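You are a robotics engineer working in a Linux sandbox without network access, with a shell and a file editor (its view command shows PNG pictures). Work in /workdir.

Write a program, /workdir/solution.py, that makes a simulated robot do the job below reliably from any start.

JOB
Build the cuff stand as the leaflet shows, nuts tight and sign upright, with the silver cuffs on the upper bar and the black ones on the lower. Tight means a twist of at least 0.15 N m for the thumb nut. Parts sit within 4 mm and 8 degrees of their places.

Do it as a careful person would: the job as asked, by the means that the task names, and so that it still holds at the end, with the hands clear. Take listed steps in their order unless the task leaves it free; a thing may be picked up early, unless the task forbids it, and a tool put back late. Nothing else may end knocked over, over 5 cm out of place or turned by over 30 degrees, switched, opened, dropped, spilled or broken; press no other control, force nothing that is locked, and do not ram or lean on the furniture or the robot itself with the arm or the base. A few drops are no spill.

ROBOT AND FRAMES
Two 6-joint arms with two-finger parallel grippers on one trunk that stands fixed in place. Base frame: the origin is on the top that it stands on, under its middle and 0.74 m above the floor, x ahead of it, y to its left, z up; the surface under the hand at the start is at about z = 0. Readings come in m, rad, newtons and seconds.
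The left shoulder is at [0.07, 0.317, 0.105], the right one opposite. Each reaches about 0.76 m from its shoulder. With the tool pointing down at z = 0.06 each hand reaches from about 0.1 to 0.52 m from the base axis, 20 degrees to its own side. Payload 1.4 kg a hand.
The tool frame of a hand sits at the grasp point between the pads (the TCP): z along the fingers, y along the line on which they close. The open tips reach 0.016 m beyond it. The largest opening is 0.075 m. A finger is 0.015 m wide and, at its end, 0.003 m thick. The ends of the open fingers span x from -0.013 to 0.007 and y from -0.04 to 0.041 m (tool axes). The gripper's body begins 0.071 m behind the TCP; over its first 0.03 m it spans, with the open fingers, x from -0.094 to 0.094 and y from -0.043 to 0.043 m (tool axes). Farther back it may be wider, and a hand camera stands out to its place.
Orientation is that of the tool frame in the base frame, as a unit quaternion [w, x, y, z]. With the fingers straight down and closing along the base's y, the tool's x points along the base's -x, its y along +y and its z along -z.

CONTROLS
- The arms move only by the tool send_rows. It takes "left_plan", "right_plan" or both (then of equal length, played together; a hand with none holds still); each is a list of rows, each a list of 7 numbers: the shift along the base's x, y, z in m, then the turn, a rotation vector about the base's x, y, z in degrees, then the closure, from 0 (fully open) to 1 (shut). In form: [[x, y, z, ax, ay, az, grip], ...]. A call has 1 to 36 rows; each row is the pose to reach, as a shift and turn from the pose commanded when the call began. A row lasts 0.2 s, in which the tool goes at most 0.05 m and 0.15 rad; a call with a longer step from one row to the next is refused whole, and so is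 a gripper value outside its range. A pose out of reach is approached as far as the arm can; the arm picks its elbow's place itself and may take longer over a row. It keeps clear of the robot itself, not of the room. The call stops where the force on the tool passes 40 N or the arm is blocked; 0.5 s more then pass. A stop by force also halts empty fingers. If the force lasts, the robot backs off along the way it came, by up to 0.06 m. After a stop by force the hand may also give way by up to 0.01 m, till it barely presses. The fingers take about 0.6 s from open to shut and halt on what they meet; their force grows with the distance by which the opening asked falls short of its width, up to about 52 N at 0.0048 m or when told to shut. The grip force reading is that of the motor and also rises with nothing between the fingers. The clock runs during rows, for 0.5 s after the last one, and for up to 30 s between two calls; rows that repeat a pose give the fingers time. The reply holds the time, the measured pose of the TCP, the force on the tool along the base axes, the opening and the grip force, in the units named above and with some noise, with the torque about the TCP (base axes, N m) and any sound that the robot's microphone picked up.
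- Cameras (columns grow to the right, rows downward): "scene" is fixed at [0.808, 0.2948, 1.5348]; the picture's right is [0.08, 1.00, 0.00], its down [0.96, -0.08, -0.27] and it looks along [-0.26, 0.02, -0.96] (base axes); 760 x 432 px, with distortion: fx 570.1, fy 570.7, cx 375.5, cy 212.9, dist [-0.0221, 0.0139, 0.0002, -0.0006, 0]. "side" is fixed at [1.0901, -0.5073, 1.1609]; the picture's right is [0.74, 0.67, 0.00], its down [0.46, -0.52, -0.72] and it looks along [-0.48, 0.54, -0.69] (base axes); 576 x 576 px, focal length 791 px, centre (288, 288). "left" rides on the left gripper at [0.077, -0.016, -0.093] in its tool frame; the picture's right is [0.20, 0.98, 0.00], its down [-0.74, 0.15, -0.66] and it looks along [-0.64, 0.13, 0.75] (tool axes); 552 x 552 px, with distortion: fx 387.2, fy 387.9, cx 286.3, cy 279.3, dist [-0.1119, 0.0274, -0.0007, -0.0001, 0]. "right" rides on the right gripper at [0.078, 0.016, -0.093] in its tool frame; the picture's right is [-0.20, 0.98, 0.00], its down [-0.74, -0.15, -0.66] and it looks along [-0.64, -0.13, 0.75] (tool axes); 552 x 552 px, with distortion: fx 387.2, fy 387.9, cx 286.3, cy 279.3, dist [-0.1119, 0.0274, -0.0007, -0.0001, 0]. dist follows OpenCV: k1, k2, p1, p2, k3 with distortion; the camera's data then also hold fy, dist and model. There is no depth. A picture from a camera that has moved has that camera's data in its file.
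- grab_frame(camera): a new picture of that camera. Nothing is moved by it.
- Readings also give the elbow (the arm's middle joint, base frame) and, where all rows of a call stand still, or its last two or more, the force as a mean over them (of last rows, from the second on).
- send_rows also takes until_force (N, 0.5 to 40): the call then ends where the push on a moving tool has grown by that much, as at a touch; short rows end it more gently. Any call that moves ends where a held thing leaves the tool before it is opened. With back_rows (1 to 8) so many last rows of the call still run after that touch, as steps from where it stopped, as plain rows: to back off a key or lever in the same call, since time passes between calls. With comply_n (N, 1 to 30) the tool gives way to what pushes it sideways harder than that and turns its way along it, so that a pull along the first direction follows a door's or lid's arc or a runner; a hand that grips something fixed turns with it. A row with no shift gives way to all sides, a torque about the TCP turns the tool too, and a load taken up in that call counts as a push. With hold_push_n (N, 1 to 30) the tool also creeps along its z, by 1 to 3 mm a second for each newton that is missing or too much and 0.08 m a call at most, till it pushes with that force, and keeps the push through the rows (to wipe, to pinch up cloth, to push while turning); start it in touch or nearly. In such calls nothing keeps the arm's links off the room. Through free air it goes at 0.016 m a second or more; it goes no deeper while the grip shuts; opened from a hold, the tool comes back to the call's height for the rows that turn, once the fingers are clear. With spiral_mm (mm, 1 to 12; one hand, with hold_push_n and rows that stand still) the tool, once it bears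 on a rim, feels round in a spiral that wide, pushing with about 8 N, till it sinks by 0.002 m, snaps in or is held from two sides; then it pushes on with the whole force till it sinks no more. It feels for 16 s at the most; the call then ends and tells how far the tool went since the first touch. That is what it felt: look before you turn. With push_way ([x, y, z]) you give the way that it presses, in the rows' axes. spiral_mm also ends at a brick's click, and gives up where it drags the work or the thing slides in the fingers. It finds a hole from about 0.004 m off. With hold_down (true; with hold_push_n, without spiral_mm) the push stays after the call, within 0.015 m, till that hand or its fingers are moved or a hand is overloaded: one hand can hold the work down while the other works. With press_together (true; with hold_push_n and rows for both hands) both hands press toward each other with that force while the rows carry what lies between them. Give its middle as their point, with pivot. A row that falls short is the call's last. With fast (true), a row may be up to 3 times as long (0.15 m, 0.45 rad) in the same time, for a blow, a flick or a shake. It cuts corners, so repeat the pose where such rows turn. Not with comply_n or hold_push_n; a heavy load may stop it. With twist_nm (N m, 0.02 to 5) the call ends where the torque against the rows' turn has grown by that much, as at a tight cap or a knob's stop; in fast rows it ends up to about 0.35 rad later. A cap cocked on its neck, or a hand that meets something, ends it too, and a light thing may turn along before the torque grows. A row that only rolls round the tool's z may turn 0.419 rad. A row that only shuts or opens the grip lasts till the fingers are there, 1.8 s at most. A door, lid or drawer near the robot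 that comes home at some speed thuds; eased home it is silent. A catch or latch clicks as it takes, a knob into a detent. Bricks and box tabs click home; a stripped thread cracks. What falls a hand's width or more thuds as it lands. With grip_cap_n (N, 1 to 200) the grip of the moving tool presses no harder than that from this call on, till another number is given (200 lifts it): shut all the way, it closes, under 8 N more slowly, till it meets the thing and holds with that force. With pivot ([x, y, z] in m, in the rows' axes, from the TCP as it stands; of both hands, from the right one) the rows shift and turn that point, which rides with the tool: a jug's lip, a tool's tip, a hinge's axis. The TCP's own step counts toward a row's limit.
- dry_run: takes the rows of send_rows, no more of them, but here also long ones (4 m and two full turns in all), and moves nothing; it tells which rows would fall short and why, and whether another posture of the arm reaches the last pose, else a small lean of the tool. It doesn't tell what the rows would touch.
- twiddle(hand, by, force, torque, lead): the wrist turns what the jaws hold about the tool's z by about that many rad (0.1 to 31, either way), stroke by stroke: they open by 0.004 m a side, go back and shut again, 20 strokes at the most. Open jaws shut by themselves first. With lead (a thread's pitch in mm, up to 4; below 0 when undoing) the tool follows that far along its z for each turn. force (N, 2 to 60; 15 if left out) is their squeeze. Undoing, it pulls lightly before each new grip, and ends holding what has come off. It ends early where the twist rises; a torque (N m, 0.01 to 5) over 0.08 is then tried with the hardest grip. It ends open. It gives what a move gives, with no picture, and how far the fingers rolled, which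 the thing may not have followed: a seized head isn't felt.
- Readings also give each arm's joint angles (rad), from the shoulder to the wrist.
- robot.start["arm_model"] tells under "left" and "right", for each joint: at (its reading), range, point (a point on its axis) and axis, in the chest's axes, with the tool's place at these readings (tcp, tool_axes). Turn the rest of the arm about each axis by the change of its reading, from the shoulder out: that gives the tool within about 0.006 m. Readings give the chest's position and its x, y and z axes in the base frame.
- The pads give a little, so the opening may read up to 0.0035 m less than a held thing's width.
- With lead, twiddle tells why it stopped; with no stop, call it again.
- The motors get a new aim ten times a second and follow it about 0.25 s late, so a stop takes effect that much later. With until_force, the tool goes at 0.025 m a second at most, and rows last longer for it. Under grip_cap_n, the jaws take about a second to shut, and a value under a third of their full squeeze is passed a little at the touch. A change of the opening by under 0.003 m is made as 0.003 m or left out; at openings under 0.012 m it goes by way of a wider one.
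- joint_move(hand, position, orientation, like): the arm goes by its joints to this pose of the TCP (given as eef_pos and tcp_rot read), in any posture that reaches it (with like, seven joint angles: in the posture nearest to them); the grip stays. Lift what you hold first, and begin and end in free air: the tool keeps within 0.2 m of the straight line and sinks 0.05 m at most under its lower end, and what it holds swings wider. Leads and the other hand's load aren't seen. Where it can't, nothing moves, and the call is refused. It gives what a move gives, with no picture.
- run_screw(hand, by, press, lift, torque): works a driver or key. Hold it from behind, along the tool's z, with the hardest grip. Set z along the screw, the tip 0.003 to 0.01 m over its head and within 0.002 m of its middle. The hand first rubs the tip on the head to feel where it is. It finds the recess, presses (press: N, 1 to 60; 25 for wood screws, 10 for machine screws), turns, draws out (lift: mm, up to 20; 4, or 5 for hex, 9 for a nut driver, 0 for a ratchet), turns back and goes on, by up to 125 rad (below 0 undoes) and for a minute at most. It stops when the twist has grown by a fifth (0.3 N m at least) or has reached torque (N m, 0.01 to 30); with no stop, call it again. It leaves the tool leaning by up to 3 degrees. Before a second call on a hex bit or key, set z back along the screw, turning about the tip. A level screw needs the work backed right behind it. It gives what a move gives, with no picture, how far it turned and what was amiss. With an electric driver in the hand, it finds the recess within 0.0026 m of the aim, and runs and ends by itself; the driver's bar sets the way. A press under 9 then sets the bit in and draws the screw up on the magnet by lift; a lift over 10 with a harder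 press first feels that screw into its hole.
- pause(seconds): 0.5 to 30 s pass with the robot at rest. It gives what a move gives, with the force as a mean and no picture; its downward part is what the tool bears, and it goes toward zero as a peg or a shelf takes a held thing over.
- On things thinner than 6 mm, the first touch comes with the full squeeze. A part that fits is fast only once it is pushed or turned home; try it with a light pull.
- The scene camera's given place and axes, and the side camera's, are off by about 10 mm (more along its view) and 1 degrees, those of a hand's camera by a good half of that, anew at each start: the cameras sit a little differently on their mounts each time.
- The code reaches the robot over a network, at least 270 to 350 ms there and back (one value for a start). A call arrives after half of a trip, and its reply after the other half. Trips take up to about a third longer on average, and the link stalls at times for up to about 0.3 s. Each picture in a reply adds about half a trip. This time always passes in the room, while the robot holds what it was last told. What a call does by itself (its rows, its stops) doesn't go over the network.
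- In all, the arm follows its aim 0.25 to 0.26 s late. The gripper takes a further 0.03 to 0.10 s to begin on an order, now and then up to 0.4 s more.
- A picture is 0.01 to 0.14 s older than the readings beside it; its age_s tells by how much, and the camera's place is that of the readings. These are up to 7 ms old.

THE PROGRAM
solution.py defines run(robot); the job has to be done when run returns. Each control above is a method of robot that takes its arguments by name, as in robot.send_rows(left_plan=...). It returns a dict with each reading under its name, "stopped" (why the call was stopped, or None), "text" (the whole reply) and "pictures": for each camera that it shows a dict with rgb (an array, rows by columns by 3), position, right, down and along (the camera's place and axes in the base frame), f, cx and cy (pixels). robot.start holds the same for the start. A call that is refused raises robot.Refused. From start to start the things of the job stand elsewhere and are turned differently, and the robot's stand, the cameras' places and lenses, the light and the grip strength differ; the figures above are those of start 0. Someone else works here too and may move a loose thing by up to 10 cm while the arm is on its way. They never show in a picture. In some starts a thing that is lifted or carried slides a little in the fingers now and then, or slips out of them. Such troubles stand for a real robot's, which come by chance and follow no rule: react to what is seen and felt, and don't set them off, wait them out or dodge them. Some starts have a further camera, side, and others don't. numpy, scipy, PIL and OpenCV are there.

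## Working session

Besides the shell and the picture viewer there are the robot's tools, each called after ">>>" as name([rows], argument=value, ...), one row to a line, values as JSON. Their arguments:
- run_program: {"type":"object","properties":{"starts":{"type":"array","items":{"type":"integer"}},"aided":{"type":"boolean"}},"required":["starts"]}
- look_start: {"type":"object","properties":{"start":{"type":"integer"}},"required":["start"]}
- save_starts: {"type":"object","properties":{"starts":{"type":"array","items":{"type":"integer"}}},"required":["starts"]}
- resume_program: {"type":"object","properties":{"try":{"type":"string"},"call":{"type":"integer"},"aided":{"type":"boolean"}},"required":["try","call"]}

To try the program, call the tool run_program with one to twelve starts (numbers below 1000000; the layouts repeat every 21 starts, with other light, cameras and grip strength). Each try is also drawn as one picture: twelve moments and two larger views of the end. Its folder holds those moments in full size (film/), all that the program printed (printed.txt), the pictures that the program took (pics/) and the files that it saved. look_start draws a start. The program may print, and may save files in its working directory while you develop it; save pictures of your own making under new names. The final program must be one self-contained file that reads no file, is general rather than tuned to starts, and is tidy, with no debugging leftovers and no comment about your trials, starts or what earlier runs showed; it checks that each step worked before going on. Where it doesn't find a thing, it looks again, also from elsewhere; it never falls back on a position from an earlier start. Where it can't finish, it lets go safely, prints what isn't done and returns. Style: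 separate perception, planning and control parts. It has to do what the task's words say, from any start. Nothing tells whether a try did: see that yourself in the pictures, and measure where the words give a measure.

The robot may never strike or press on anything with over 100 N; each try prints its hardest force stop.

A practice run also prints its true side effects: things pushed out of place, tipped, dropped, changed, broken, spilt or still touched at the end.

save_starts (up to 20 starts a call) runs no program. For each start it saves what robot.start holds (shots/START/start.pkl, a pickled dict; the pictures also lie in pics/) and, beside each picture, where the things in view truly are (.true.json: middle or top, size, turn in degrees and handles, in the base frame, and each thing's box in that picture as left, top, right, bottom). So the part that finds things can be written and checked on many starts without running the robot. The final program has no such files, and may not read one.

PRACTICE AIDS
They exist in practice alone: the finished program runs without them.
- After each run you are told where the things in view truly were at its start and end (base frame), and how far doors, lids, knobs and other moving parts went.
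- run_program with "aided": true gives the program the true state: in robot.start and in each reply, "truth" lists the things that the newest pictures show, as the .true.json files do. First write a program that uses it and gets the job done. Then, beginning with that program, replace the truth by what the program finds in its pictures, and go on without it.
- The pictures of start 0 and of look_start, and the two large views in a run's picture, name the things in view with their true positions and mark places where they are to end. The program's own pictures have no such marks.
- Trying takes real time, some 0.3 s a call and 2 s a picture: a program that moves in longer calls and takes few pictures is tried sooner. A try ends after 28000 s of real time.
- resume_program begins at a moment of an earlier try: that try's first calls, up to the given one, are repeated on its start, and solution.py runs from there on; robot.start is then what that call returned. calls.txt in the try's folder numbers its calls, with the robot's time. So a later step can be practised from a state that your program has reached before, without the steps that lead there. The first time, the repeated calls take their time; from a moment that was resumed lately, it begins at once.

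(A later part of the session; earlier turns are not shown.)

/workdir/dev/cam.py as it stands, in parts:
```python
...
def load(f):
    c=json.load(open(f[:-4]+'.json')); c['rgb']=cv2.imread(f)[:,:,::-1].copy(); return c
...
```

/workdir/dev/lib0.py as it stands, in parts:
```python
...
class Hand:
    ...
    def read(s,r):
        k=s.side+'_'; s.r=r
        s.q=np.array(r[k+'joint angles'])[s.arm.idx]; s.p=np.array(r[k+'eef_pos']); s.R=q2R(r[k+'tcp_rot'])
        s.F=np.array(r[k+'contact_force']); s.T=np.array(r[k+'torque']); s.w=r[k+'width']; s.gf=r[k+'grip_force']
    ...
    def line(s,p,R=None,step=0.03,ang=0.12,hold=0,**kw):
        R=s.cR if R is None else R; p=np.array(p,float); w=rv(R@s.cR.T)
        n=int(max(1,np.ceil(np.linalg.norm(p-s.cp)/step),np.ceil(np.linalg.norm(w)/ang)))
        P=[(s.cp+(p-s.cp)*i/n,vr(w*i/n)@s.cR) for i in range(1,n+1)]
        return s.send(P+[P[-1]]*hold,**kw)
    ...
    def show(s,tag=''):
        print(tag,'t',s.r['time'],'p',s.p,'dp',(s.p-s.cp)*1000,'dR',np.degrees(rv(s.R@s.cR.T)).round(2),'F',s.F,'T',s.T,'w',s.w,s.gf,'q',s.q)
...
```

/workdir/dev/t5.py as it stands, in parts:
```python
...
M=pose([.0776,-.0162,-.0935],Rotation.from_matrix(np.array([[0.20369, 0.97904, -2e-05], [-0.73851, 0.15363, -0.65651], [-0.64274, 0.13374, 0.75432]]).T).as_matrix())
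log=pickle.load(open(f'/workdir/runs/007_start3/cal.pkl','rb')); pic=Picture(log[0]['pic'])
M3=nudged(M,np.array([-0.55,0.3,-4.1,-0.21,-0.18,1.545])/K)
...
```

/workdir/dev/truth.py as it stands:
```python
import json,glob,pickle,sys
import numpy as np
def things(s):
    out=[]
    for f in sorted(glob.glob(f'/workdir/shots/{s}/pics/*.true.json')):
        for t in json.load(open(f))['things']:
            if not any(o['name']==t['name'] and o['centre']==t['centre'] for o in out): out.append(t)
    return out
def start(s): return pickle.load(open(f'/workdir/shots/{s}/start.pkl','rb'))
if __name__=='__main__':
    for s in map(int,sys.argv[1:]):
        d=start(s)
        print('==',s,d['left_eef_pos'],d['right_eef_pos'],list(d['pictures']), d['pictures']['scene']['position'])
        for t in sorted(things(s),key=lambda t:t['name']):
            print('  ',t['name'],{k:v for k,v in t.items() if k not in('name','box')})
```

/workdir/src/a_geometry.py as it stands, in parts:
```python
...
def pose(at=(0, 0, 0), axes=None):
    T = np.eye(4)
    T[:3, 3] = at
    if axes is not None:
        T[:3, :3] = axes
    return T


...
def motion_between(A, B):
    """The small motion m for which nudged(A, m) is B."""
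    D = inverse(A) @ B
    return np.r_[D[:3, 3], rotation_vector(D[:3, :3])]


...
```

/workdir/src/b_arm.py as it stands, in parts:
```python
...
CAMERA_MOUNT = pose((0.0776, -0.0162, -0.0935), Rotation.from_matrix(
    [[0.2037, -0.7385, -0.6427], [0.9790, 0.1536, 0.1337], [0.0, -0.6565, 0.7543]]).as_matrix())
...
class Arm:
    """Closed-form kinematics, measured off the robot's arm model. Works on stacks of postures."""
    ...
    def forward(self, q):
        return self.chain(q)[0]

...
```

```bash
cd /workdir; cat dev/t1.py dev/t4.py dev/t7.py dev/dims.py dev/cam.py dev/mont.py; python3 dev/truth.py 0; ls runs/007_start3 runs/005_start0/pics | head -60
```

```text
import sys,pickle,time; sys.path[:0]=['/workdir/src','/workdir/dev']
from c_vision import *
from mont import mont
np.set_printoptions(precision=3,suppress=True,linewidth=160)
def base(hole=16.4,sw=3.6,sl=82,ys=-62,y1=-21,y2=53):
    return Shape([box(200,156,(-26,0))],rectangle(0,y1,hole,hole,0)+rectangle(0,y2,hole,hole,0)+rectangle(0,ys,sl,sw,0),3)
def crude(w):
    return Shape([Solid(np.array([(x,s*(w/2+y),z) for x,y,z in ((6,0,17),(6,3,17),(-6,0,17),(-6,3,17),(8,0,-60),(8,24,-60),(-60,0,-60),(-60,20,-60))])*MM) for s in(-1,1)]+[box((-94,10),130,(-100,-60))])
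def draw(pic,items,sc=1):
    im=cv2.resize(pic.rgb[:,:,::-1].astype(np.uint8),None,fx=sc,fy=sc,interpolation=cv2.INTER_CUBIC)
    for sh,T,scr,col in items:
        for u in Sight(pic,sh,T,scr).pixels: cv2.circle(im,np.int32(((u+.5)*sc-.5)*16),10,col,-1,cv2.LINE_AA,4)
    return im
if __name__=='__main__':
  B=base()
  for s,T in ((3,[0.295,0.35]),(12,[0.295,0.333]),(19,[0.295,0.35])):
    log=pickle.load(open(f'/workdir/runs/007_start{s}/cal.pkl','rb'))
    W=shift(*T,0.035)@turn(Z,np.pi/2); ims=[];out=[]
    for k,e in enumerate(log):
        t0=time.time()
        pic=Picture(e['pic']); C=inverse(pic.given_pose)
        scr=[(crude(e['w']*1000),C@pose(e['p'],e['R']),0.006)]
        m=match_edges(pic,B,C@W,spread(10,2.5),scr)
        out.append((m.T,m.information,m.share))
        if k%4==0: print(s,k,round(m.share,2),m.count,motion_between(C@W,m.T)*np.repeat([1000,57.3],3),round(time.time()-t0,2))
        ims.append((m.share,draw(pic,[(B,m.T,scr,(0,255,0))])))
    pickle.dump(out,open(f'/workdir/dev/base{s}.pkl','wb')); print(np.sort([o[2] for o in out]))
  mont([i[1] for i in sorted(ims,key=lambda i:i[0])[:6]],'/workdir/dev/m.png',3)
import sys,pickle,time; sys.path[:0]=['/workdir/src','/workdir/dev']
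from t1 import *
from kin import Arm; from truth import start
from scipy.optimize import least_squares
K=np.repeat([1000,57.3],3)
def grav(A,q):
    t,R,P,Ax=A.fk(q,True)
    coms=[(1,(P[1]+P[2])/2,1.4),(2,(P[2]+P[3])/2,1.0),(3,(P[3]+P[4])/2,0.45),(4,P[5],0.4),(5,t+R@[-0.04,0,-0.09],0.55)]
    return np.array([sum(Ax[j]@np.cross(c-P[j],[0,0,-9.81*m]) for l,c,m in coms if l>=j) for j in range(6)])
def fk(A,q,dl):
    R=np.eye(3);t=np.zeros(3)
    for i in range(6):
        Ri=cv2.Rodrigues(A.a[i]*(q[i]-A.q0[i]))[0]
        D=dl[i]; Rd=cv2.Rodrigues(D[3:]*DEG)[0]
        t=t+R@(D[:3]*MM+A.p[i]-Rd@A.p[i]);R=R@Rd
        t=t+R@(A.p[i]-Ri@A.p[i]);R=R@Ri
    return pose(R@A.t0+t,R@A.R0)
if __name__=='__main__':
 for s,T in ((3,[0.295,0.35]),(12,[0.295,0.333]),(19,[0.295,0.35])):
    o=pickle.load(open(f'/workdir/dev/base{s}.pkl','rb'))[5:]
    d=start(1); A=Arm(d['arm_model']['left'],np.array(d['chest position']))
    W=shift(*T,0.035)@turn(Z,np.pi/2)
    qs=[e[4] for e in o]; G=[grav(A,q) for q in qs]; dq=np.sign(np.diff([qs[0]]+qs,axis=0))
    M=pose([.0776,-.0162,-.0935],Rotation.from_matrix(np.array([[0.20369, 0.97904, -2e-05], [-0.73851, 0.15363, -0.65651], [-0.64274, 0.13374, 0.75432]]).T).as_matrix())
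    qs=[A.ik((e[3]@inverse(M))[:3,3],(e[3]@inverse(M))[:3,:3],q)[0] for q,e in zip(qs,o)]
    Ls=[np.linalg.cholesky(np.linalg.inv(np.linalg.inv(e[1])+spread(0.3,0.1))).T for e in o]
    print(s)
    for use in ('gb','gbW','gbWd','gbdL','gbdc'):
        def make(x,k):
            q=qs[k]+x[0:6]*DEG
            if 'g' in use: q=q+x[12:18]*DEG*G[k]
            if 'b' in use: q=q+x[18:24]*DEG*np.tanh(G[k]/0.05)*[0,0,0,1,1,1]
            if 'd' in use: q=q+x[24:30]*DEG*dq[k]
            dl=x[36:72].reshape(6,6)*(np.ones((6,1)) if 'L' in use else np.eye(6)[:,:1]*('W' in use))
            T=nudged(fk(A,q,dl)@M,x[6:12]/K)
            return T
        def res(x,full=False):
            r=[motion_between(pose(e[0][:3,3]*(1+x[30:33]*0.01*('c' in use)),e[0][:3,:3]),inverse(make(x,k))@W) for k,e in enumerate(o)]
            if full: return np.array(r)*K
            return np.r_[np.concatenate([Ls[k]@v for k,v in enumerate(r)]),x/4]
        r=least_squares(res,np.zeros(72),max_nfev=6); x=r.x
        print(' ',use,'cost',round(r.cost),'rms',res(x,True).std(0)); 
        print('     off',x[:6],'mount',x[6:12],'\n     g',x[12:18],'b',x[21:24],'d',x[24:30]) 
        if 'W' in use: print('     W',x[36:42])
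        if 'L' in use: print(x[36:].reshape(6,6))
        if 'c' in use: print(x[30:33])
import sys,pickle,time; sys.path[:0]=['/workdir/src','/workdir/dev']
from dims import *
from cam import load
def post(L,tw,tl,ch,sh,sw,s1,s2,s3,sd):
    return Shape([prism(4,[(0,tw-2*ch),(2,tw),(tl,tw)]),box(20,20,(tl,sh+L-135)),prism(4,[(sh+L-135,sw),(s1+L-135,sw),(s2+L-135,s3)]),prism(16,[(s2+L-135,sd),(L,sd)])],spacing=1.5)
def bar(bw,hw,d,e1,e2):
    return Shape([box(bw,46,46),prism(48,[(-114,e2),(-e1,d),(e1,d),(114,e2)],0)],rectangle(0,0,hw,hw,23))
def nut(h): return Shape([prism(24,[(-6,24),(6,24)])],circle(h,6),1.5)
def sign(hw,hd): return Shape([box(80,3,(5,50)),box(hw,hd,(0,14))])
def V(n,W,sh,cov=spread(10,4)):
    pic=Picture(load(f'/workdir/runs/006_start0/pics/{n}_left.png')); C=inverse(pic.given_pose)
    M=pose([.0776,-.0162,-.0935],Rotation.from_matrix(np.array([[0.20369, 0.97904, -2e-05], [-0.73851, 0.15363, -0.65651], [-0.64274, 0.13374, 0.75432]]).T).as_matrix())
    scr=[(crude(75),inverse(M),0.005)]
    m=match_edges(pic,sh,C@W,cov,scr); print(n,m.share); return [pic,m.T,scr]
ims=[]
p0=dict(tw=14.4,tl=20,ch=1.5,sh=80,sw=11.5,s1=120,s2=125,s3=7,sd=6)
f=lambda **k:post(135,**k)
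W=shift(.313,.571,.019)@turn(Z,1*DEG)@turn(X,-np.pi/2)@shift(z=-.0675)
vs=[V(n,W,f(**p0)) for n in ('015','024')]; p=fit_dims(f,p0,vs,5); ims+=[draw(v[0],[(f(**p),v[1],v[2],(0,255,0))],2)[:600] for v in vs]
p0=dict(bw=32,hw=12,d=46,e1=107,e2=32)
W=shift(.394,.102,.032)@turn(Z,6*DEG)
vs=[V(n,W,bar(**p0)) for n in ('049',)]; p=fit_dims(bar,p0,vs,5); ims+=[draw(v[0],[(bar(**p),v[1],v[2],(0,255,0))],2)[:600] for v in vs]
p0=dict(h=6.6); vs=[V('045',shift(.428,.189,.015),nut(**p0))]; p=fit_dims(nut,p0,vs,5); ims+=[draw(v[0],[(nut(**p),v[1],v[2],(0,255,0))],2)[:600] for v in vs]
p0=dict(hw=60,hd=40); vs=[V(n,shift(.454,.414,.009)@turn(Z,91*DEG),sign(**p0)) for n in('034','040')]; p=fit_dims(sign,p0,vs,5); ims+=[draw(v[0],[(sign(**p),v[1],v[2],(0,255,0))],2)[:600] for v in vs]
mont(ims,'/workdir/dev/m.png',2,0.75)
import sys,pickle,time; sys.path[:0]=['/workdir/src','/workdir/dev']
from t1 import *
def fit_dims(make,p0,views,iters=4,sig=None,cov=spread(3,2)):
    """views: list of [pic,T,screens]; joint fit of the shape parameters and the poses"""
    p=dict(p0); keys=[k for k in p]
    for it in range(iters):
        S=make(**p); H=np.eye(len(keys))/3.**2; g=np.zeros(len(keys))
        D=[]
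        for k in keys:
            for eps in (0.01,-0.01):
                S2=make(**{**p,k:p[k]+eps})
                from scipy.spatial import cKDTree
                tree=cKDTree(np.c_[S2.points,np.abs(S2.tangents)*1e-3]); d,i=tree.query(np.c_[S.points,np.abs(S.tangents)*1e-3])
                dd=(S2.points[i]-S.points)/eps; dd[d>1e-4]=0
                if (d>1e-4).mean()<0.02: break
            D.append(dd)
        D=np.stack(D,2); tree=cKDTree(S.points); sh=[]
        for v in views:
            pic,T,scr=v
            m=refine_edges(pic,S,T,T,cov,scr); v[1]=m.T; sh.append(m.share)
            s=Sight(pic,S,m.T,scr)
            if len(s.points)<8: continue
            reach=4 if it<iters-2 else 2
            off,cl=pic.edges_across(s.pixels,s.normals,reach)
            G=np.einsum('ni,nij->nj',s.normals,s.gains); Dp=np.einsum('ni,nik->nk',G[:,:3],D[tree.query(s.points)[1]])
            w=cl*s.weights/(1+(off/(0.5*reach))**2)**2
            A=np.linalg.inv((G.T*w)@G+np.linalg.inv(cov)); B=(G.T*w)@Dp
            H+=(Dp.T*w)@Dp-B.T@A@B; g+=Dp.T@(w*off)-B.T@A@(G.T@(w*off))
        d=np.linalg.solve(H,g)
        for k,x in zip(keys,d): p[k]+=x
        print({k:round(float(v),2) for k,v in p.items()},'share',np.round(np.mean(sh),3))
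    return p
if __name__=='__main__':
  def base2(h1,h2,sw,sl,ys,y1,y2,dep):
    return Shape([box(200,dep,(-26,0))],rectangle(0,y1,h1,h1,0)+rectangle(0,y2,h2,h2,0)+rectangle(0,ys,sl,sw,0),3)
  for s in (3,12,19):
    log=pickle.load(open(f'/workdir/runs/007_start{s}/cal.pkl','rb')); o=pickle.load(open(f'/workdir/dev/base{s}.pkl','rb'))
    V=[]
    for e,(T,_,_) in list(zip(log,o))[5:]:
        pic=Picture(e['pic']); V.append([pic,T,[(crude(e['w']*1000),inverse(pic.given_pose)@pose(e['p'],e['R']),0.006)]])
    fit_dims(base2,dict(h1=15,h2=15,sw=3.6,sl=82,ys=-62,y1=-21,y2=53,dep=156),V)
import cv2,json,numpy as np
def load(f):
    c=json.load(open(f[:-4]+'.json')); c['rgb']=cv2.imread(f)[:,:,::-1].copy(); return c
def Kd(c): return np.array([[c['f'],0,c['cx']],[0,c.get('fy',c['f']),c['cy']],[0,0,1.]]),np.array(c.get('dist',[0,0,0,0,0]),float)
def undist(c,s=1):
    K,d=Kd(c); K2=K.copy(); K2[:2]*=s
    m=cv2.initUndistortRectifyMap(K,d,None,K2,(c['rgb'].shape[1]*s,c['rgb'].shape[0]*s),cv2.CV_32FC1)
    return cv2.remap(c['rgb'],*m,cv2.INTER_CUBIC)
def proj(c,P):
    K,d=Kd(c); R=np.array([c['right'],c['down'],c['along']]); X=(np.array(P,float).reshape(-1,3)-c['position'])@R.T
    return cv2.projectPoints(X,np.zeros(3),np.zeros(3),K,d)[0].reshape(-1,2)
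def plane(c,o,u,v,w,h,res):
    g=np.mgrid[0:int(h/res),0:int(w/res)]
    P=np.array(o)+g[1].reshape(-1,1)*res*np.array(u)+g[0].reshape(-1,1)*res*np.array(v)
    uv=proj(c,P).astype(np.float32).reshape(*g.shape[1:],2)
    return cv2.remap(c['rgb'],uv[...,0],uv[...,1],cv2.INTER_CUBIC)
import cv2,sys,glob,numpy as np,os
def mont(files,out,cols=3,scale=1.0,rot=False):
    ims=[]
    for f in files:
        im=cv2.imread(f) if isinstance(f,str) else f
        if rot: im=im[::-1,::-1].copy()
        im=cv2.resize(im,None,fx=scale,fy=scale,interpolation=cv2.INTER_CUBIC if scale>1 else cv2.INTER_AREA)
        if isinstance(f,str): cv2.putText(im,os.path.basename(f)[:-4],(4,14),0,0.5,(0,255,255),1)
        ims.append(im)
    H=max(i.shape[0] for i in ims);W=max(i.shape[1] for i in ims)
    rows=(len(ims)+cols-1)//cols
    M=np.zeros((rows*H,cols*W,3),np.uint8)
    for k,im in enumerate(ims): M[k//cols*H:k//cols*H+im.shape[0],k%cols*W:k%cols*W+im.shape[1]]=im
    cv2.imwrite(out,M)
if __name__=='__main__':
    cols=int(sys.argv[1]);sc=float(sys.argv[2]);mont(sys.argv[3:],'/workdir/dev/m.png',abs(cols),sc,cols<0)
== 0 [0.1582, 0.5391, 0.132] [0.3991, -0.2977, 0.1313] ['scene', 'right', 'left', 'side'] [0.808  0.2948 1.5348]
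   black polish cuff {'centre': [0.45, -0.063, 0.04], 'size': [0.045, 0.065, 0.062], 'yaw': 140.0, 'tilt': 0, 'foot_top_z': [0.009, 0.071]}
   black polish cuff {'centre': [0.453, 0.029, 0.04], 'size': [0.045, 0.065, 0.062], 'yaw': 91.0, 'tilt': 0, 'foot_top_z': [0.009, 0.071]}
   boxed cuff {'centre': [0.235, -0.345, 0.034], 'size': [0.084, 0.058, 0.068], 'yaw': 180.0, 'tilt': 0, 'foot_top_z': [0.0, 0.068]}
   boxed cuff {'centre': [0.235, -0.44, 0.034], 'size': [0.084, 0.058, 0.068], 'yaw': 180.0, 'tilt': 0, 'foot_top_z': [0.0, 0.068]}
   cream sign {'centre': [0.454, 0.414, 0.037], 'size': [0.08, 0.003, 0.045], 'yaw': 91.0, 'tilt': 0, 'foot_top_z': [0.014, 0.059]}
   cuff stand leaflet {'centre': [0.072, 0.639, 0.133], 'size': [0.42, 0.193, 0.265], 'yaw': 89.0, 'tilt': 0, 'foot_top_z': [0.0, 0.265]}
   green work board {'centre': [0.36, 0.343, 0.005], 'size': [0.84, 0.34, 0.009], 'yaw': 91.0, 'tilt': 0, 'foot_top_z': [0.0, 0.009]}
   short post {'centre': [0.313, 0.571, 0.019], 'size': [0.02, 0.02, 0.135], 'yaw': -63.0, 'tilt': 90, 'foot_top_z': [0.009, 0.029]}
   silver cuff {'centre': [0.483, 0.523, 0.04], 'size': [0.045, 0.065, 0.062], 'yaw': 90.0, 'tilt': 0, 'foot_top_z': [0.009, 0.071]}
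   silver cuff {'centre': [0.513, 0.716, 0.04], 'size': [0.045, 0.065, 0.062], 'yaw': -57.0, 'tilt': 0, 'foot_top_z': [0.009, 0.071]}
   stand base {'centre': [0.247, 0.296, 0.022], 'size': [0.2, 0.156, 0.026], 'yaw': 7.0, 'tilt': 0, 'foot_top_z': [0.009, 0.035]}
   tall post {'centre': [0.242, 0.613, 0.019], 'size': [0.02, 0.02, 0.22], 'yaw': -7.0, 'tilt': 90, 'foot_top_z': [0.009, 0.029]}
   thumb nut {'centre': [0.518, 0.427, 0.015], 'size': [0.024, 0.023, 0.012], 'yaw': -145.0, 'tilt': 0, 'foot_top_z': [0.009, 0.021]}
   thumb nut {'centre': [0.428, 0.189, 0.015], 'size': [0.024, 0.023, 0.012], 'yaw': -6.0, 'tilt': 0, 'foot_top_z': [0.009, 0.021]}
   velvet bar {'centre': [0.166, 0.052, 0.027], 'size': [0.228, 0.046, 0.046], 'yaw': 84.0, 'tilt': 12, 'foot_top_z': [0.0, 0.054]}
   velvet bar {'centre': [0.394, 0.102, 0.032], 'size': [0.228, 0.046, 0.046], 'yaw': 6.0, 'tilt': 0, 'foot_top_z': [0.009, 0.055]}
runs/005_start0/pics:
000_left.json
000_left.png
000_right.json
000_right.png
000_scene.json
000_scene.png
000_side.json
000_side.png
004_left.json
004_left.png
006_left.json
006_left.png
012_left.json
012_left.png
014_left.json
014_left.png
016_left.json
016_left.png
019_left.json
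019_left.png
021_left.json
021_left.png
024_left.json
024_left.png

runs/007_start3:
cal.pkl
calls.txt
film
film.png
pics
printed.txt
solution.py
```

View /workdir/start0/pics/000_scene.png

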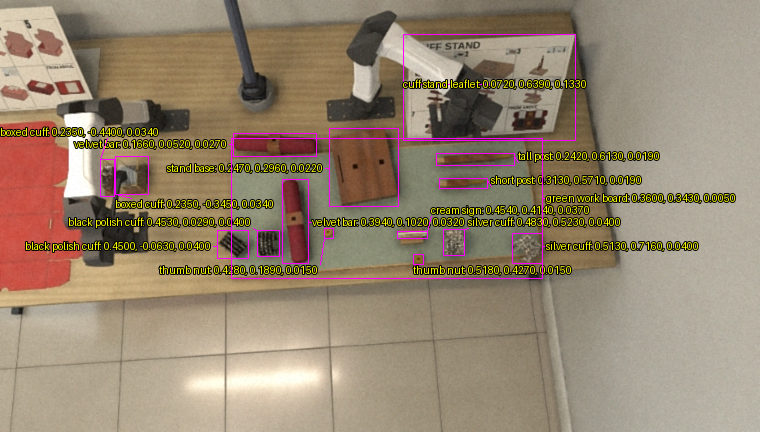

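View /workdir/start0/pics/000_side.png

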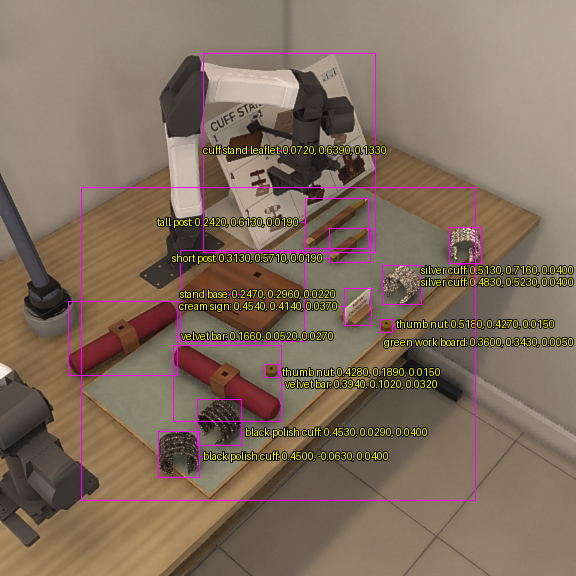

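```bash
cd /workdir; python3 dev/mont.py -4 0.7 runs/005_start0/pics/0{04,06,12,14,16,19,21,24}_left.png; cat runs/006_start0/solution.py | tail -50; ls pics | head
```

```text
            extra=[l for l in r['text'].split('\n') if not l.startswith(('left_','right_','chest','time')) and 'joints allow' not in l]
            if extra: print('   !!',extra)
            if r['stopped']: break
        return r
    def line(s,p,R=None,step=0.03,ang=0.12,hold=0,**kw):
        R=s.cR if R is None else R; p=np.array(p,float); w=rv(R@s.cR.T)
        n=int(max(1,np.ceil(np.linalg.norm(p-s.cp)/step),np.ceil(np.linalg.norm(w)/ang)))
        P=[(s.cp+(p-s.cp)*i/n,vr(w*i/n)@s.cR) for i in range(1,n+1)]
        return s.send(P+[P[-1]]*hold,**kw)
    def goq(s,q,step=0.035,ang=0.13,**kw):
        q0,_=s.arm.ik(s.cp,s.cR,s.q); q=np.array(q); n=1
        while True:
            P=[s.arm.fk(q0+(q-q0)*i/n) for i in range(n+1)]
            if all(np.linalg.norm(a[0]-b[0])<step and np.linalg.norm(rv(a[1]@b[1].T))<ang for a,b in zip(P,P[1:])): break
            n+=1
        return s.send(P[1:],**kw)
    def gopose(s,p,R,seed=None,**kw):
        q,e=s.arm.ik(np.array(p,float),R,s.q if seed is None else seed)
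        if e>1e-3: print('  ik err',e,p)
        return s.goq(q,**kw)
    def show(s,tag=''):
        print(tag,'t',s.r['time'],'p',s.p,'dp',(s.p-s.cp)*1000,'dR',np.degrees(rv(s.R@s.cR.T)).round(2),'F',s.F,'T',s.T,'w',s.w,s.gf,'q',s.q)
CP=np.array([0.077,-0.016,-0.093]); CR=np.array([[0.20,0.98,0],[-0.74,0.15,-0.66],[-0.64,0.13,0.75]])
def viewpose(T,dist,yaw,tilt,uv=(0,-0.35),side='left'):
    R=Rz(yaw)@Ry(-tilt)@DOWN
    m=np.array([1,1,1.]) if side=='left' else np.array([1,-1,1.])
    d=np.array([uv[0],uv[1],1.]); d/=np.linalg.norm(d)
    return np.array(T)-R@(m*(CP+dist*(CR.T@d))),R
def run(robot):
    L=Hand(robot,'left'); Rr=Hand(robot,'right')
    L.line([0.3,0.5,0.15])
    V=[([0.247,0.296,0.035],0.24,0,0,(0,-0.3)),([0.247,0.296,0.035],0.17,0,0,(0,-0.4)),([0.247,0.24,0.035],0.16,-80,0,(0,-0.35)),
       ([0.313,0.571,0.02],0.17,0,0,(0,-0.42)),([0.242,0.68,0.02],0.17,30,0,(0,-0.42)),([0.313,0.6,0.02],0.15,60,10,(0,-0.2)),
       ([0.483,0.523,0.04],0.19,0,20,(0,-0.3)),([0.483,0.523,0.04],0.19,80,0,(0,-0.1)),([0.454,0.414,0.037],0.17,0,10,(0,-0.3)),([0.454,0.414,0.037],0.17,-80,0,(0,-0.3)),
       ([0.428,0.189,0.015],0.14,0,0,(0,-0.3)),([0.394,0.102,0.04],0.2,-80,0,(0,-0.35)),([0.453,0.029,0.04],0.2,-30,20,(0,-0.3))]
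    for i,v in enumerate(V):
        p,R=viewpose(*v)
        if p[2]<0.1: L.gopose([p[0],p[1],0.11],R)
        L.gopose(p,R); L.show(i)
        robot.grab_frame(camera='left')
        if p[2]<0.1: L.gopose([p[0],p[1],0.11],R)
    # gripper seen from the other hand
    L.gopose([0.35,0.1,0.16],Rz(0)@DOWN)
    Rr.line([0.3,-0.3,0.16])
    Rr.gopose([0.33,-0.15,0.25],Rz(90)@Ry(-35)@DOWN); Rr.show()
    for yaw,tilt in ((0,0),(-90,0),(70,0),(-40,60)):
        L.gopose([0.35,0.1,0.16],Rz(yaw)@Ry(-tilt)@DOWN);L.show()
        robot.grab_frame(camera='right')
    L.line(L.cp,grip=1,hold=4); L.show()
    robot.grab_frame(camera='right');robot.grab_frame(camera='left');robot.grab_frame(camera='side')
```

View /workdir/dev/m.png

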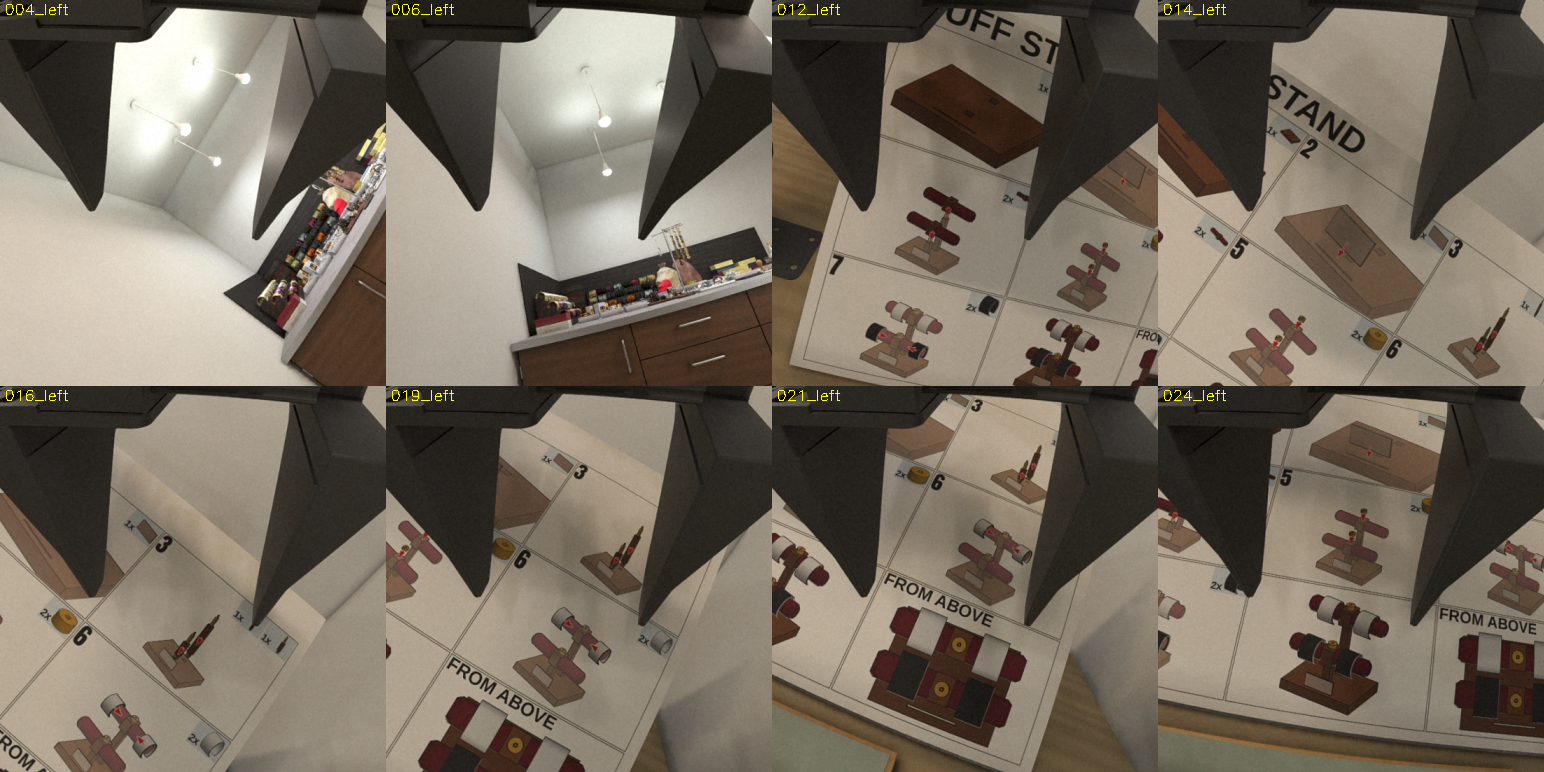

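```bash
cd /workdir; cat dev/lib0.py > solution.py; cat >> solution.py <<'EOF'
def run(robot):
    import os
    print(os.getcwd(), os.path.exists('/workdir/src/a_geometry.py'))
    try:
        print(len(open('/workdir/src/a_geometry.py').read()))
    except Exception as e: print('read',e)
    L=Hand(robot,'left')
    L.line([0.3,0.5,0.13],grip=1)
    # push the base's left side near its front corner, toward -y
    L.line([0.32,0.42,0.10]); L.line([0.32,0.42,0.04]); L.show('down')
    for y in (0.40,0.38,0.36,0.34,0.32,0.30,0.28):
        L.line([0.32-(0.42-y)*0.15,y,0.04],step=0.01); L.show(y)
    L.line(L.cp+[0,0.02,0]); L.line(L.cp+[0,0,0.09])
    robot.grab_frame(camera='side')
    # push the holder
    L.line([0.40,0.414,0.12]); L.line([0.40,0.414,0.034]); L.show('h')
    robot.grab_frame(camera='left')
    print(robot.pause(seconds=0.5)['text'])
    L.line([0.39,0.414,0.13])
EOF
```

```text
(no output)
```

>>> run_program(starts=[0])

```text
start 0: the program ran to its end; ended at 26 s after 18 calls; force stops 0; side effects: none; picture: runs/008_start0/film.png
truly, at the start (base frame, m): stand base middle [0.247, 0.296, 0.022], turned 7.0 degrees; short post middle [0.313, 0.571, 0.019], turned -63.0 degrees; velvet bar middle [0.166, 0.052, 0.027], turned 84.0 degrees; black polish cuff middle [0.45, -0.063, 0.04], turned 140.0 degrees; black polish cuff middle [0.453, 0.029, 0.04], turned 91.0 degrees; tall post middle [0.242, 0.613, 0.019], turned -7.0 degrees; velvet bar middle [0.394, 0.102, 0.032], turned 6.0 degrees; silver cuff middle [0.483, 0.523, 0.04], turned 90.0 degrees; silver cuff middle [0.513, 0.716, 0.04], turned -57.0 degrees; cream sign middle [0.454, 0.414, 0.037], turned 91.0 degrees; thumb nut middle [0.518, 0.427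, 0.015], turned -145.0 degrees; thumb nut middle [0.428, 0.189, 0.015], turned -6.0 degrees; cuff stand leaflet middle [0.072, 0.639, 0.133], turned 89.0 degrees; boxed cuff middle [0.235, -0.345, 0.034], turned 180.0 degrees; boxed cuff middle [0.235, -0.44, 0.034], turned 180.0 degrees; green work board middle [0.36, 0.343, 0.005], turned 91.0 degrees
truly, at the end (base frame, m): stand base middle [0.231, 0.246, 0.022], turned -9.0 degrees; short post middle [0.313, 0.57, 0.019], turned -58.0 degrees; velvet bar middle [0.166, 0.052, 0.027], turned 83.0 degrees; black polish cuff middle [0.449, -0.064, 0.04], turned 140.0 degrees; black polish cuff middle [0.453, 0.028, 0.04], turned 91.0 degrees; tall post middle [0.242, 0.612, 0.019], turned -2.0 degrees; velvet bar middle [0.394, 0.102, 0.032], turned 6.0 degrees; silver cuff middle [0.483, 0.523, 0.04], turned 90.0 degrees; silver cuff middle [0.512, 0.716, 0.04], turned -57.0 degrees; cream sign middle [0.454, 0.413, 0.037], turned 91.0 degrees; thumb nut middle [0.518, 0.427, 0.015], turned -145.0 degrees; thumb nut middle [0.428, 0.188, 0.015], turned -6.0 degrees; sign holder middle [0.454, 0.413, 0.016], turned 91.0 degrees; green work board middle [0.36, 0.342, 0.005], turned 91.0 degrees; boxed cuff middle [0.235, -0.345, 0.034], turned 180.0 degrees; boxed cuff middle [0.235, -0.44, 0.034], turned 180.0 degrees
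/workdir/runs/008_start0 True
7633
down t 4.7 p [0.3199 0.4185 0.0416] dp [-0.1 -1.5  1.6] dR [-0.23 -0.23 -0.34] F [-0.4  0.4  2.7] T [-0.07  0.02 -0.04] w 0.0 37.4 q [-0.37   0.255  1.873  1.014  1.573 -0.374]
0.4 t 6.2 p [0.3164 0.3991 0.0393] dp [-0.6 -0.9 -0.7] dR [-0.46  0.12 -0.46] F [3.8 2.8 0.4] T [-0.07  0.   -0.07] w 0.0 36.9 q [-0.318  0.23   1.916  1.004  1.573 -0.321]
0.38 t 7.7 p [0.3145 0.3866 0.0394] dp [ 0.5  6.6 -0.6] dR [ 1.6  -0.11 -0.58] F [4.  4.5 1. ] T [-0.06  0.04 -0.02] w 0.0 36.6 q [-0.264  0.197  1.955  0.984  1.604 -0.271]
0.36 t 9.2 p [0.3155 0.378  0.0412] dp [ 4.5 18.   1.2] dR [ 5.04 -0.9  -1.16] F [4.5 8.2 5.5] T [-0.03 -0.01  0.05] w 0.0 36.5 q [-0.204  0.168  1.984  0.96   1.66  -0.223]
0.34 t 10.7 p [0.317  0.3634 0.0415] dp [ 9.  23.4  1.5] dR [ 6.76 -1.93 -1.52] F [5.  9.4 5.4] T [-0.02  0.    0.12] w 0.0 37.2 q [-0.14   0.145  2.009  0.941  1.691 -0.162]
0.32 t 12.2 p [0.3173 0.3463 0.042 ] dp [12.3 26.3  2. ] dR [ 7.57 -2.62 -2.09] F [5.3 9.8 4.7] T [-0.03 -0.03 -0.03] w 0.0 37.2 q [-0.075  0.127  2.026  0.935  1.705 -0.11 ]
0.3 t 13.8 p [0.3159 0.3291 0.0423] dp [13.9 29.1  2.3] dR [ 8.48 -2.96 -2.67] F [ 5.2 10.4  6.6] T [ 0.   -0.05 -0.03] w 0.0 36.9 q [-0.005  0.115  2.04   0.935  1.724 -0.052]
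0.28 t 15.2 p [0.3136 0.3113 0.0425] dp [14.6 31.3  2.5] dR [ 9.41 -3.41 -2.79] F [6.2 9.8 8.1] T [ 0.13  0.   -0.04] w 0.0 36.9 q [0.065 0.105 2.051 0.939 1.742 0.016]
h t 22.1 p [0.3993 0.4149 0.0369] dp [-0.7  0.9  2.9] dR [0.34 0.   0.11] F [1.2 0.  1.4] T [ 0.06  0.06 -0.01] w 0.0 36.2 q [-0.286  0.534  1.497  1.11   1.585 -0.281]
time: 24.2
left_eef_pos: [0.3991, 0.4148, 0.0368]
left_tcp_rot: [-0.003, -0.003, 1.0, 0.006]
left_contact_force: [0.2, -0.4, 1.9]
left_mean force: [0.08, 0.06, 1.62]
left_torque: [0.08, 0.04, -0.02]
left_width: 0.0
left_grip_force: 36.6
left_joint angles: [-0.286, 0.534, 0.0, 1.499, 1.11, 1.585, -0.281]
left_elbow: [0.208, 0.3439, 0.3321]
right_eef_pos: [0.3991, -0.2977, 0.1313]
right_tcp_rot: [0.003, 0.003, 1.0, 0.002]
right_contact_force: [-0.4, 0.5, 0.5]
right_mean force: [0.21, 0.27, -0.03]
right_torque: [-0.02, -0.03, 0.03]
right_width: 0.0751
right_grip_force: 0.1
right_joint angles: [0.003, 0.433, 0.0, 1.271, 1.433, 1.567, 0.009]
right_elbow: [0.1908, -0.3002, 0.345]
chest position: [0.0001, -0.0001, 0.1049]
chest axes: [[1.0, 0.0, 0.0], [0.0, 1.0, 0.0], [0.0, 0.0, 1.0]]
```

```bash
cd /workdir
python3 - <<'EOF'
import sys,pickle; sys.path[:0]=['src','dev']
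from b_arm import *
from truth import start
np.set_printoptions(precision=4,suppress=True,linewidth=160)
d=start(3); A=Arm(d['arm_model']['left'],np.array(d['chest position']))
print(A.limits, A.foot,A.shoulder,A.upper,A.fore,A.wrist,A.tool)
log=pickle.load(open('runs/007_start3/cal.pkl','rb'))
E=[];M=[]
for e in log:
    T=A.forward(e['q']); E.append(motion_between(T,pose(e['p'],e['R'])))
    c=e['pic']; C=pose(c['position'],Rotation.from_matrix(np.array([c['right'],c['down'],c['along']]).T).as_matrix())
    M.append(motion_between(T@CAMERA_MOUNT,C))
K=np.repeat([1000,57.3],3)
print(np.mean(E,0)*K,np.std(E,0)*K); print(np.mean(M,0)*K,np.std(M,0)*K)
print({k:v for k,v in log[3]['pic'].items() if k!='rgb'})
print([ (k,type(v).__name__) for k,v in d.items()])
for s in (0,1,5,12):
    d=start(s); A=Arm(d['arm_model']['left'],np.array(d['chest position'])); print(s,A.foot,A.shoulder,A.upper,A.fore,A.wrist,A.tool)
EOF
```

```text
[[-2.5831  3.0194]
 [-1.5359  2.0595]
 [ 0.0349  3.0543]
 [-1.5359  1.5359]
 [ 0.0349  3.1067]
 [-2.0595  2.0595]] [0.0598 0.3001 0.    ] [0.02   0.1052] 0.2640632683897959 [0.245 0.06 ] 0.07398004056080032 [0.044  0.     0.1663]
[ 0.014  -0.0711  0.1499  0.0115 -0.0027 -0.0036] [0.2672 0.2806 0.1843 0.0578 0.0685 0.0626]
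[-0.1794 -0.1744  0.0942 -0.0003 -0.0018  0.0007] [0.4632 0.5833 0.4258 0.0565 0.0706 0.0754]
{'position': array([0.251 , 0.384 , 0.2433]), 'right': array([-0.2075,  0.9783, -0.0033]), 'down': array([0.7363, 0.1584, 0.6578]), 'along': array([ 0.644 ,  0.134 , -0.7532]), 'f': 387.2, 'cx': 286.3, 'cy': 279.3, 'fy': 387.9, 'dist': array([-0.1119,  0.0274, -0.0007, -0.0001,  0.    ]), 'model': 'radial', 'age_s': 0.073}
[('stopped', 'NoneType'), ('text', 'str'), ('time', 'float'), ('left_eef_pos', 'list'), ('left_tcp_rot', 'list'), ('left_contact_force', 'list'), ('left_torque', 'list'), ('left_width', 'float'), ('left_grip_force', 'float'), ('left_joint angles', 'list'), ('left_elbow', 'list'), ('right_eef_pos', 'list'), ('right_tcp_rot', 'list'), ('right_contact_force', 'list'), ('right_torque', 'list'), ('right_width', 'float'), ('right_grip_force', 'float'), ('right_joint angles', 'list'), ('right_elbow', 'list'), ('chest position', 'list'), ('chest axes', 'list'), ('pictures', 'dict'), ('arm_model', 'dict')]
0 [0.0601 0.2999 0.    ] [0.02   0.1049] 0.2640595569714568 [0.245 0.06 ] 0.07397609612571454 [0.0439 0.     0.1664]
1 [0.0599 0.3    0.    ] [0.02   0.1049] 0.26405051619340725 [0.245  0.0599] 0.07399002502281166 [0.0441 0.     0.1663]
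5 [0.0599 0.2999 0.    ] [0.02  0.105] 0.26405954560345213 [0.245 0.06 ] 0.07396938199445802 [0.044  0.     0.1663]
12 [0.06   0.3001 0.    ] [0.02  0.105] 0.2640595570343623 [0.2451 0.06  ] 0.07398036889893383 [0.044  0.     0.1663]
```

```bash
cd /workdir; python3 dev/mont.py -3 1 runs/006_start0/pics/0{28,31,51,40,45,24}_left.png
```

```text
(no output)
```

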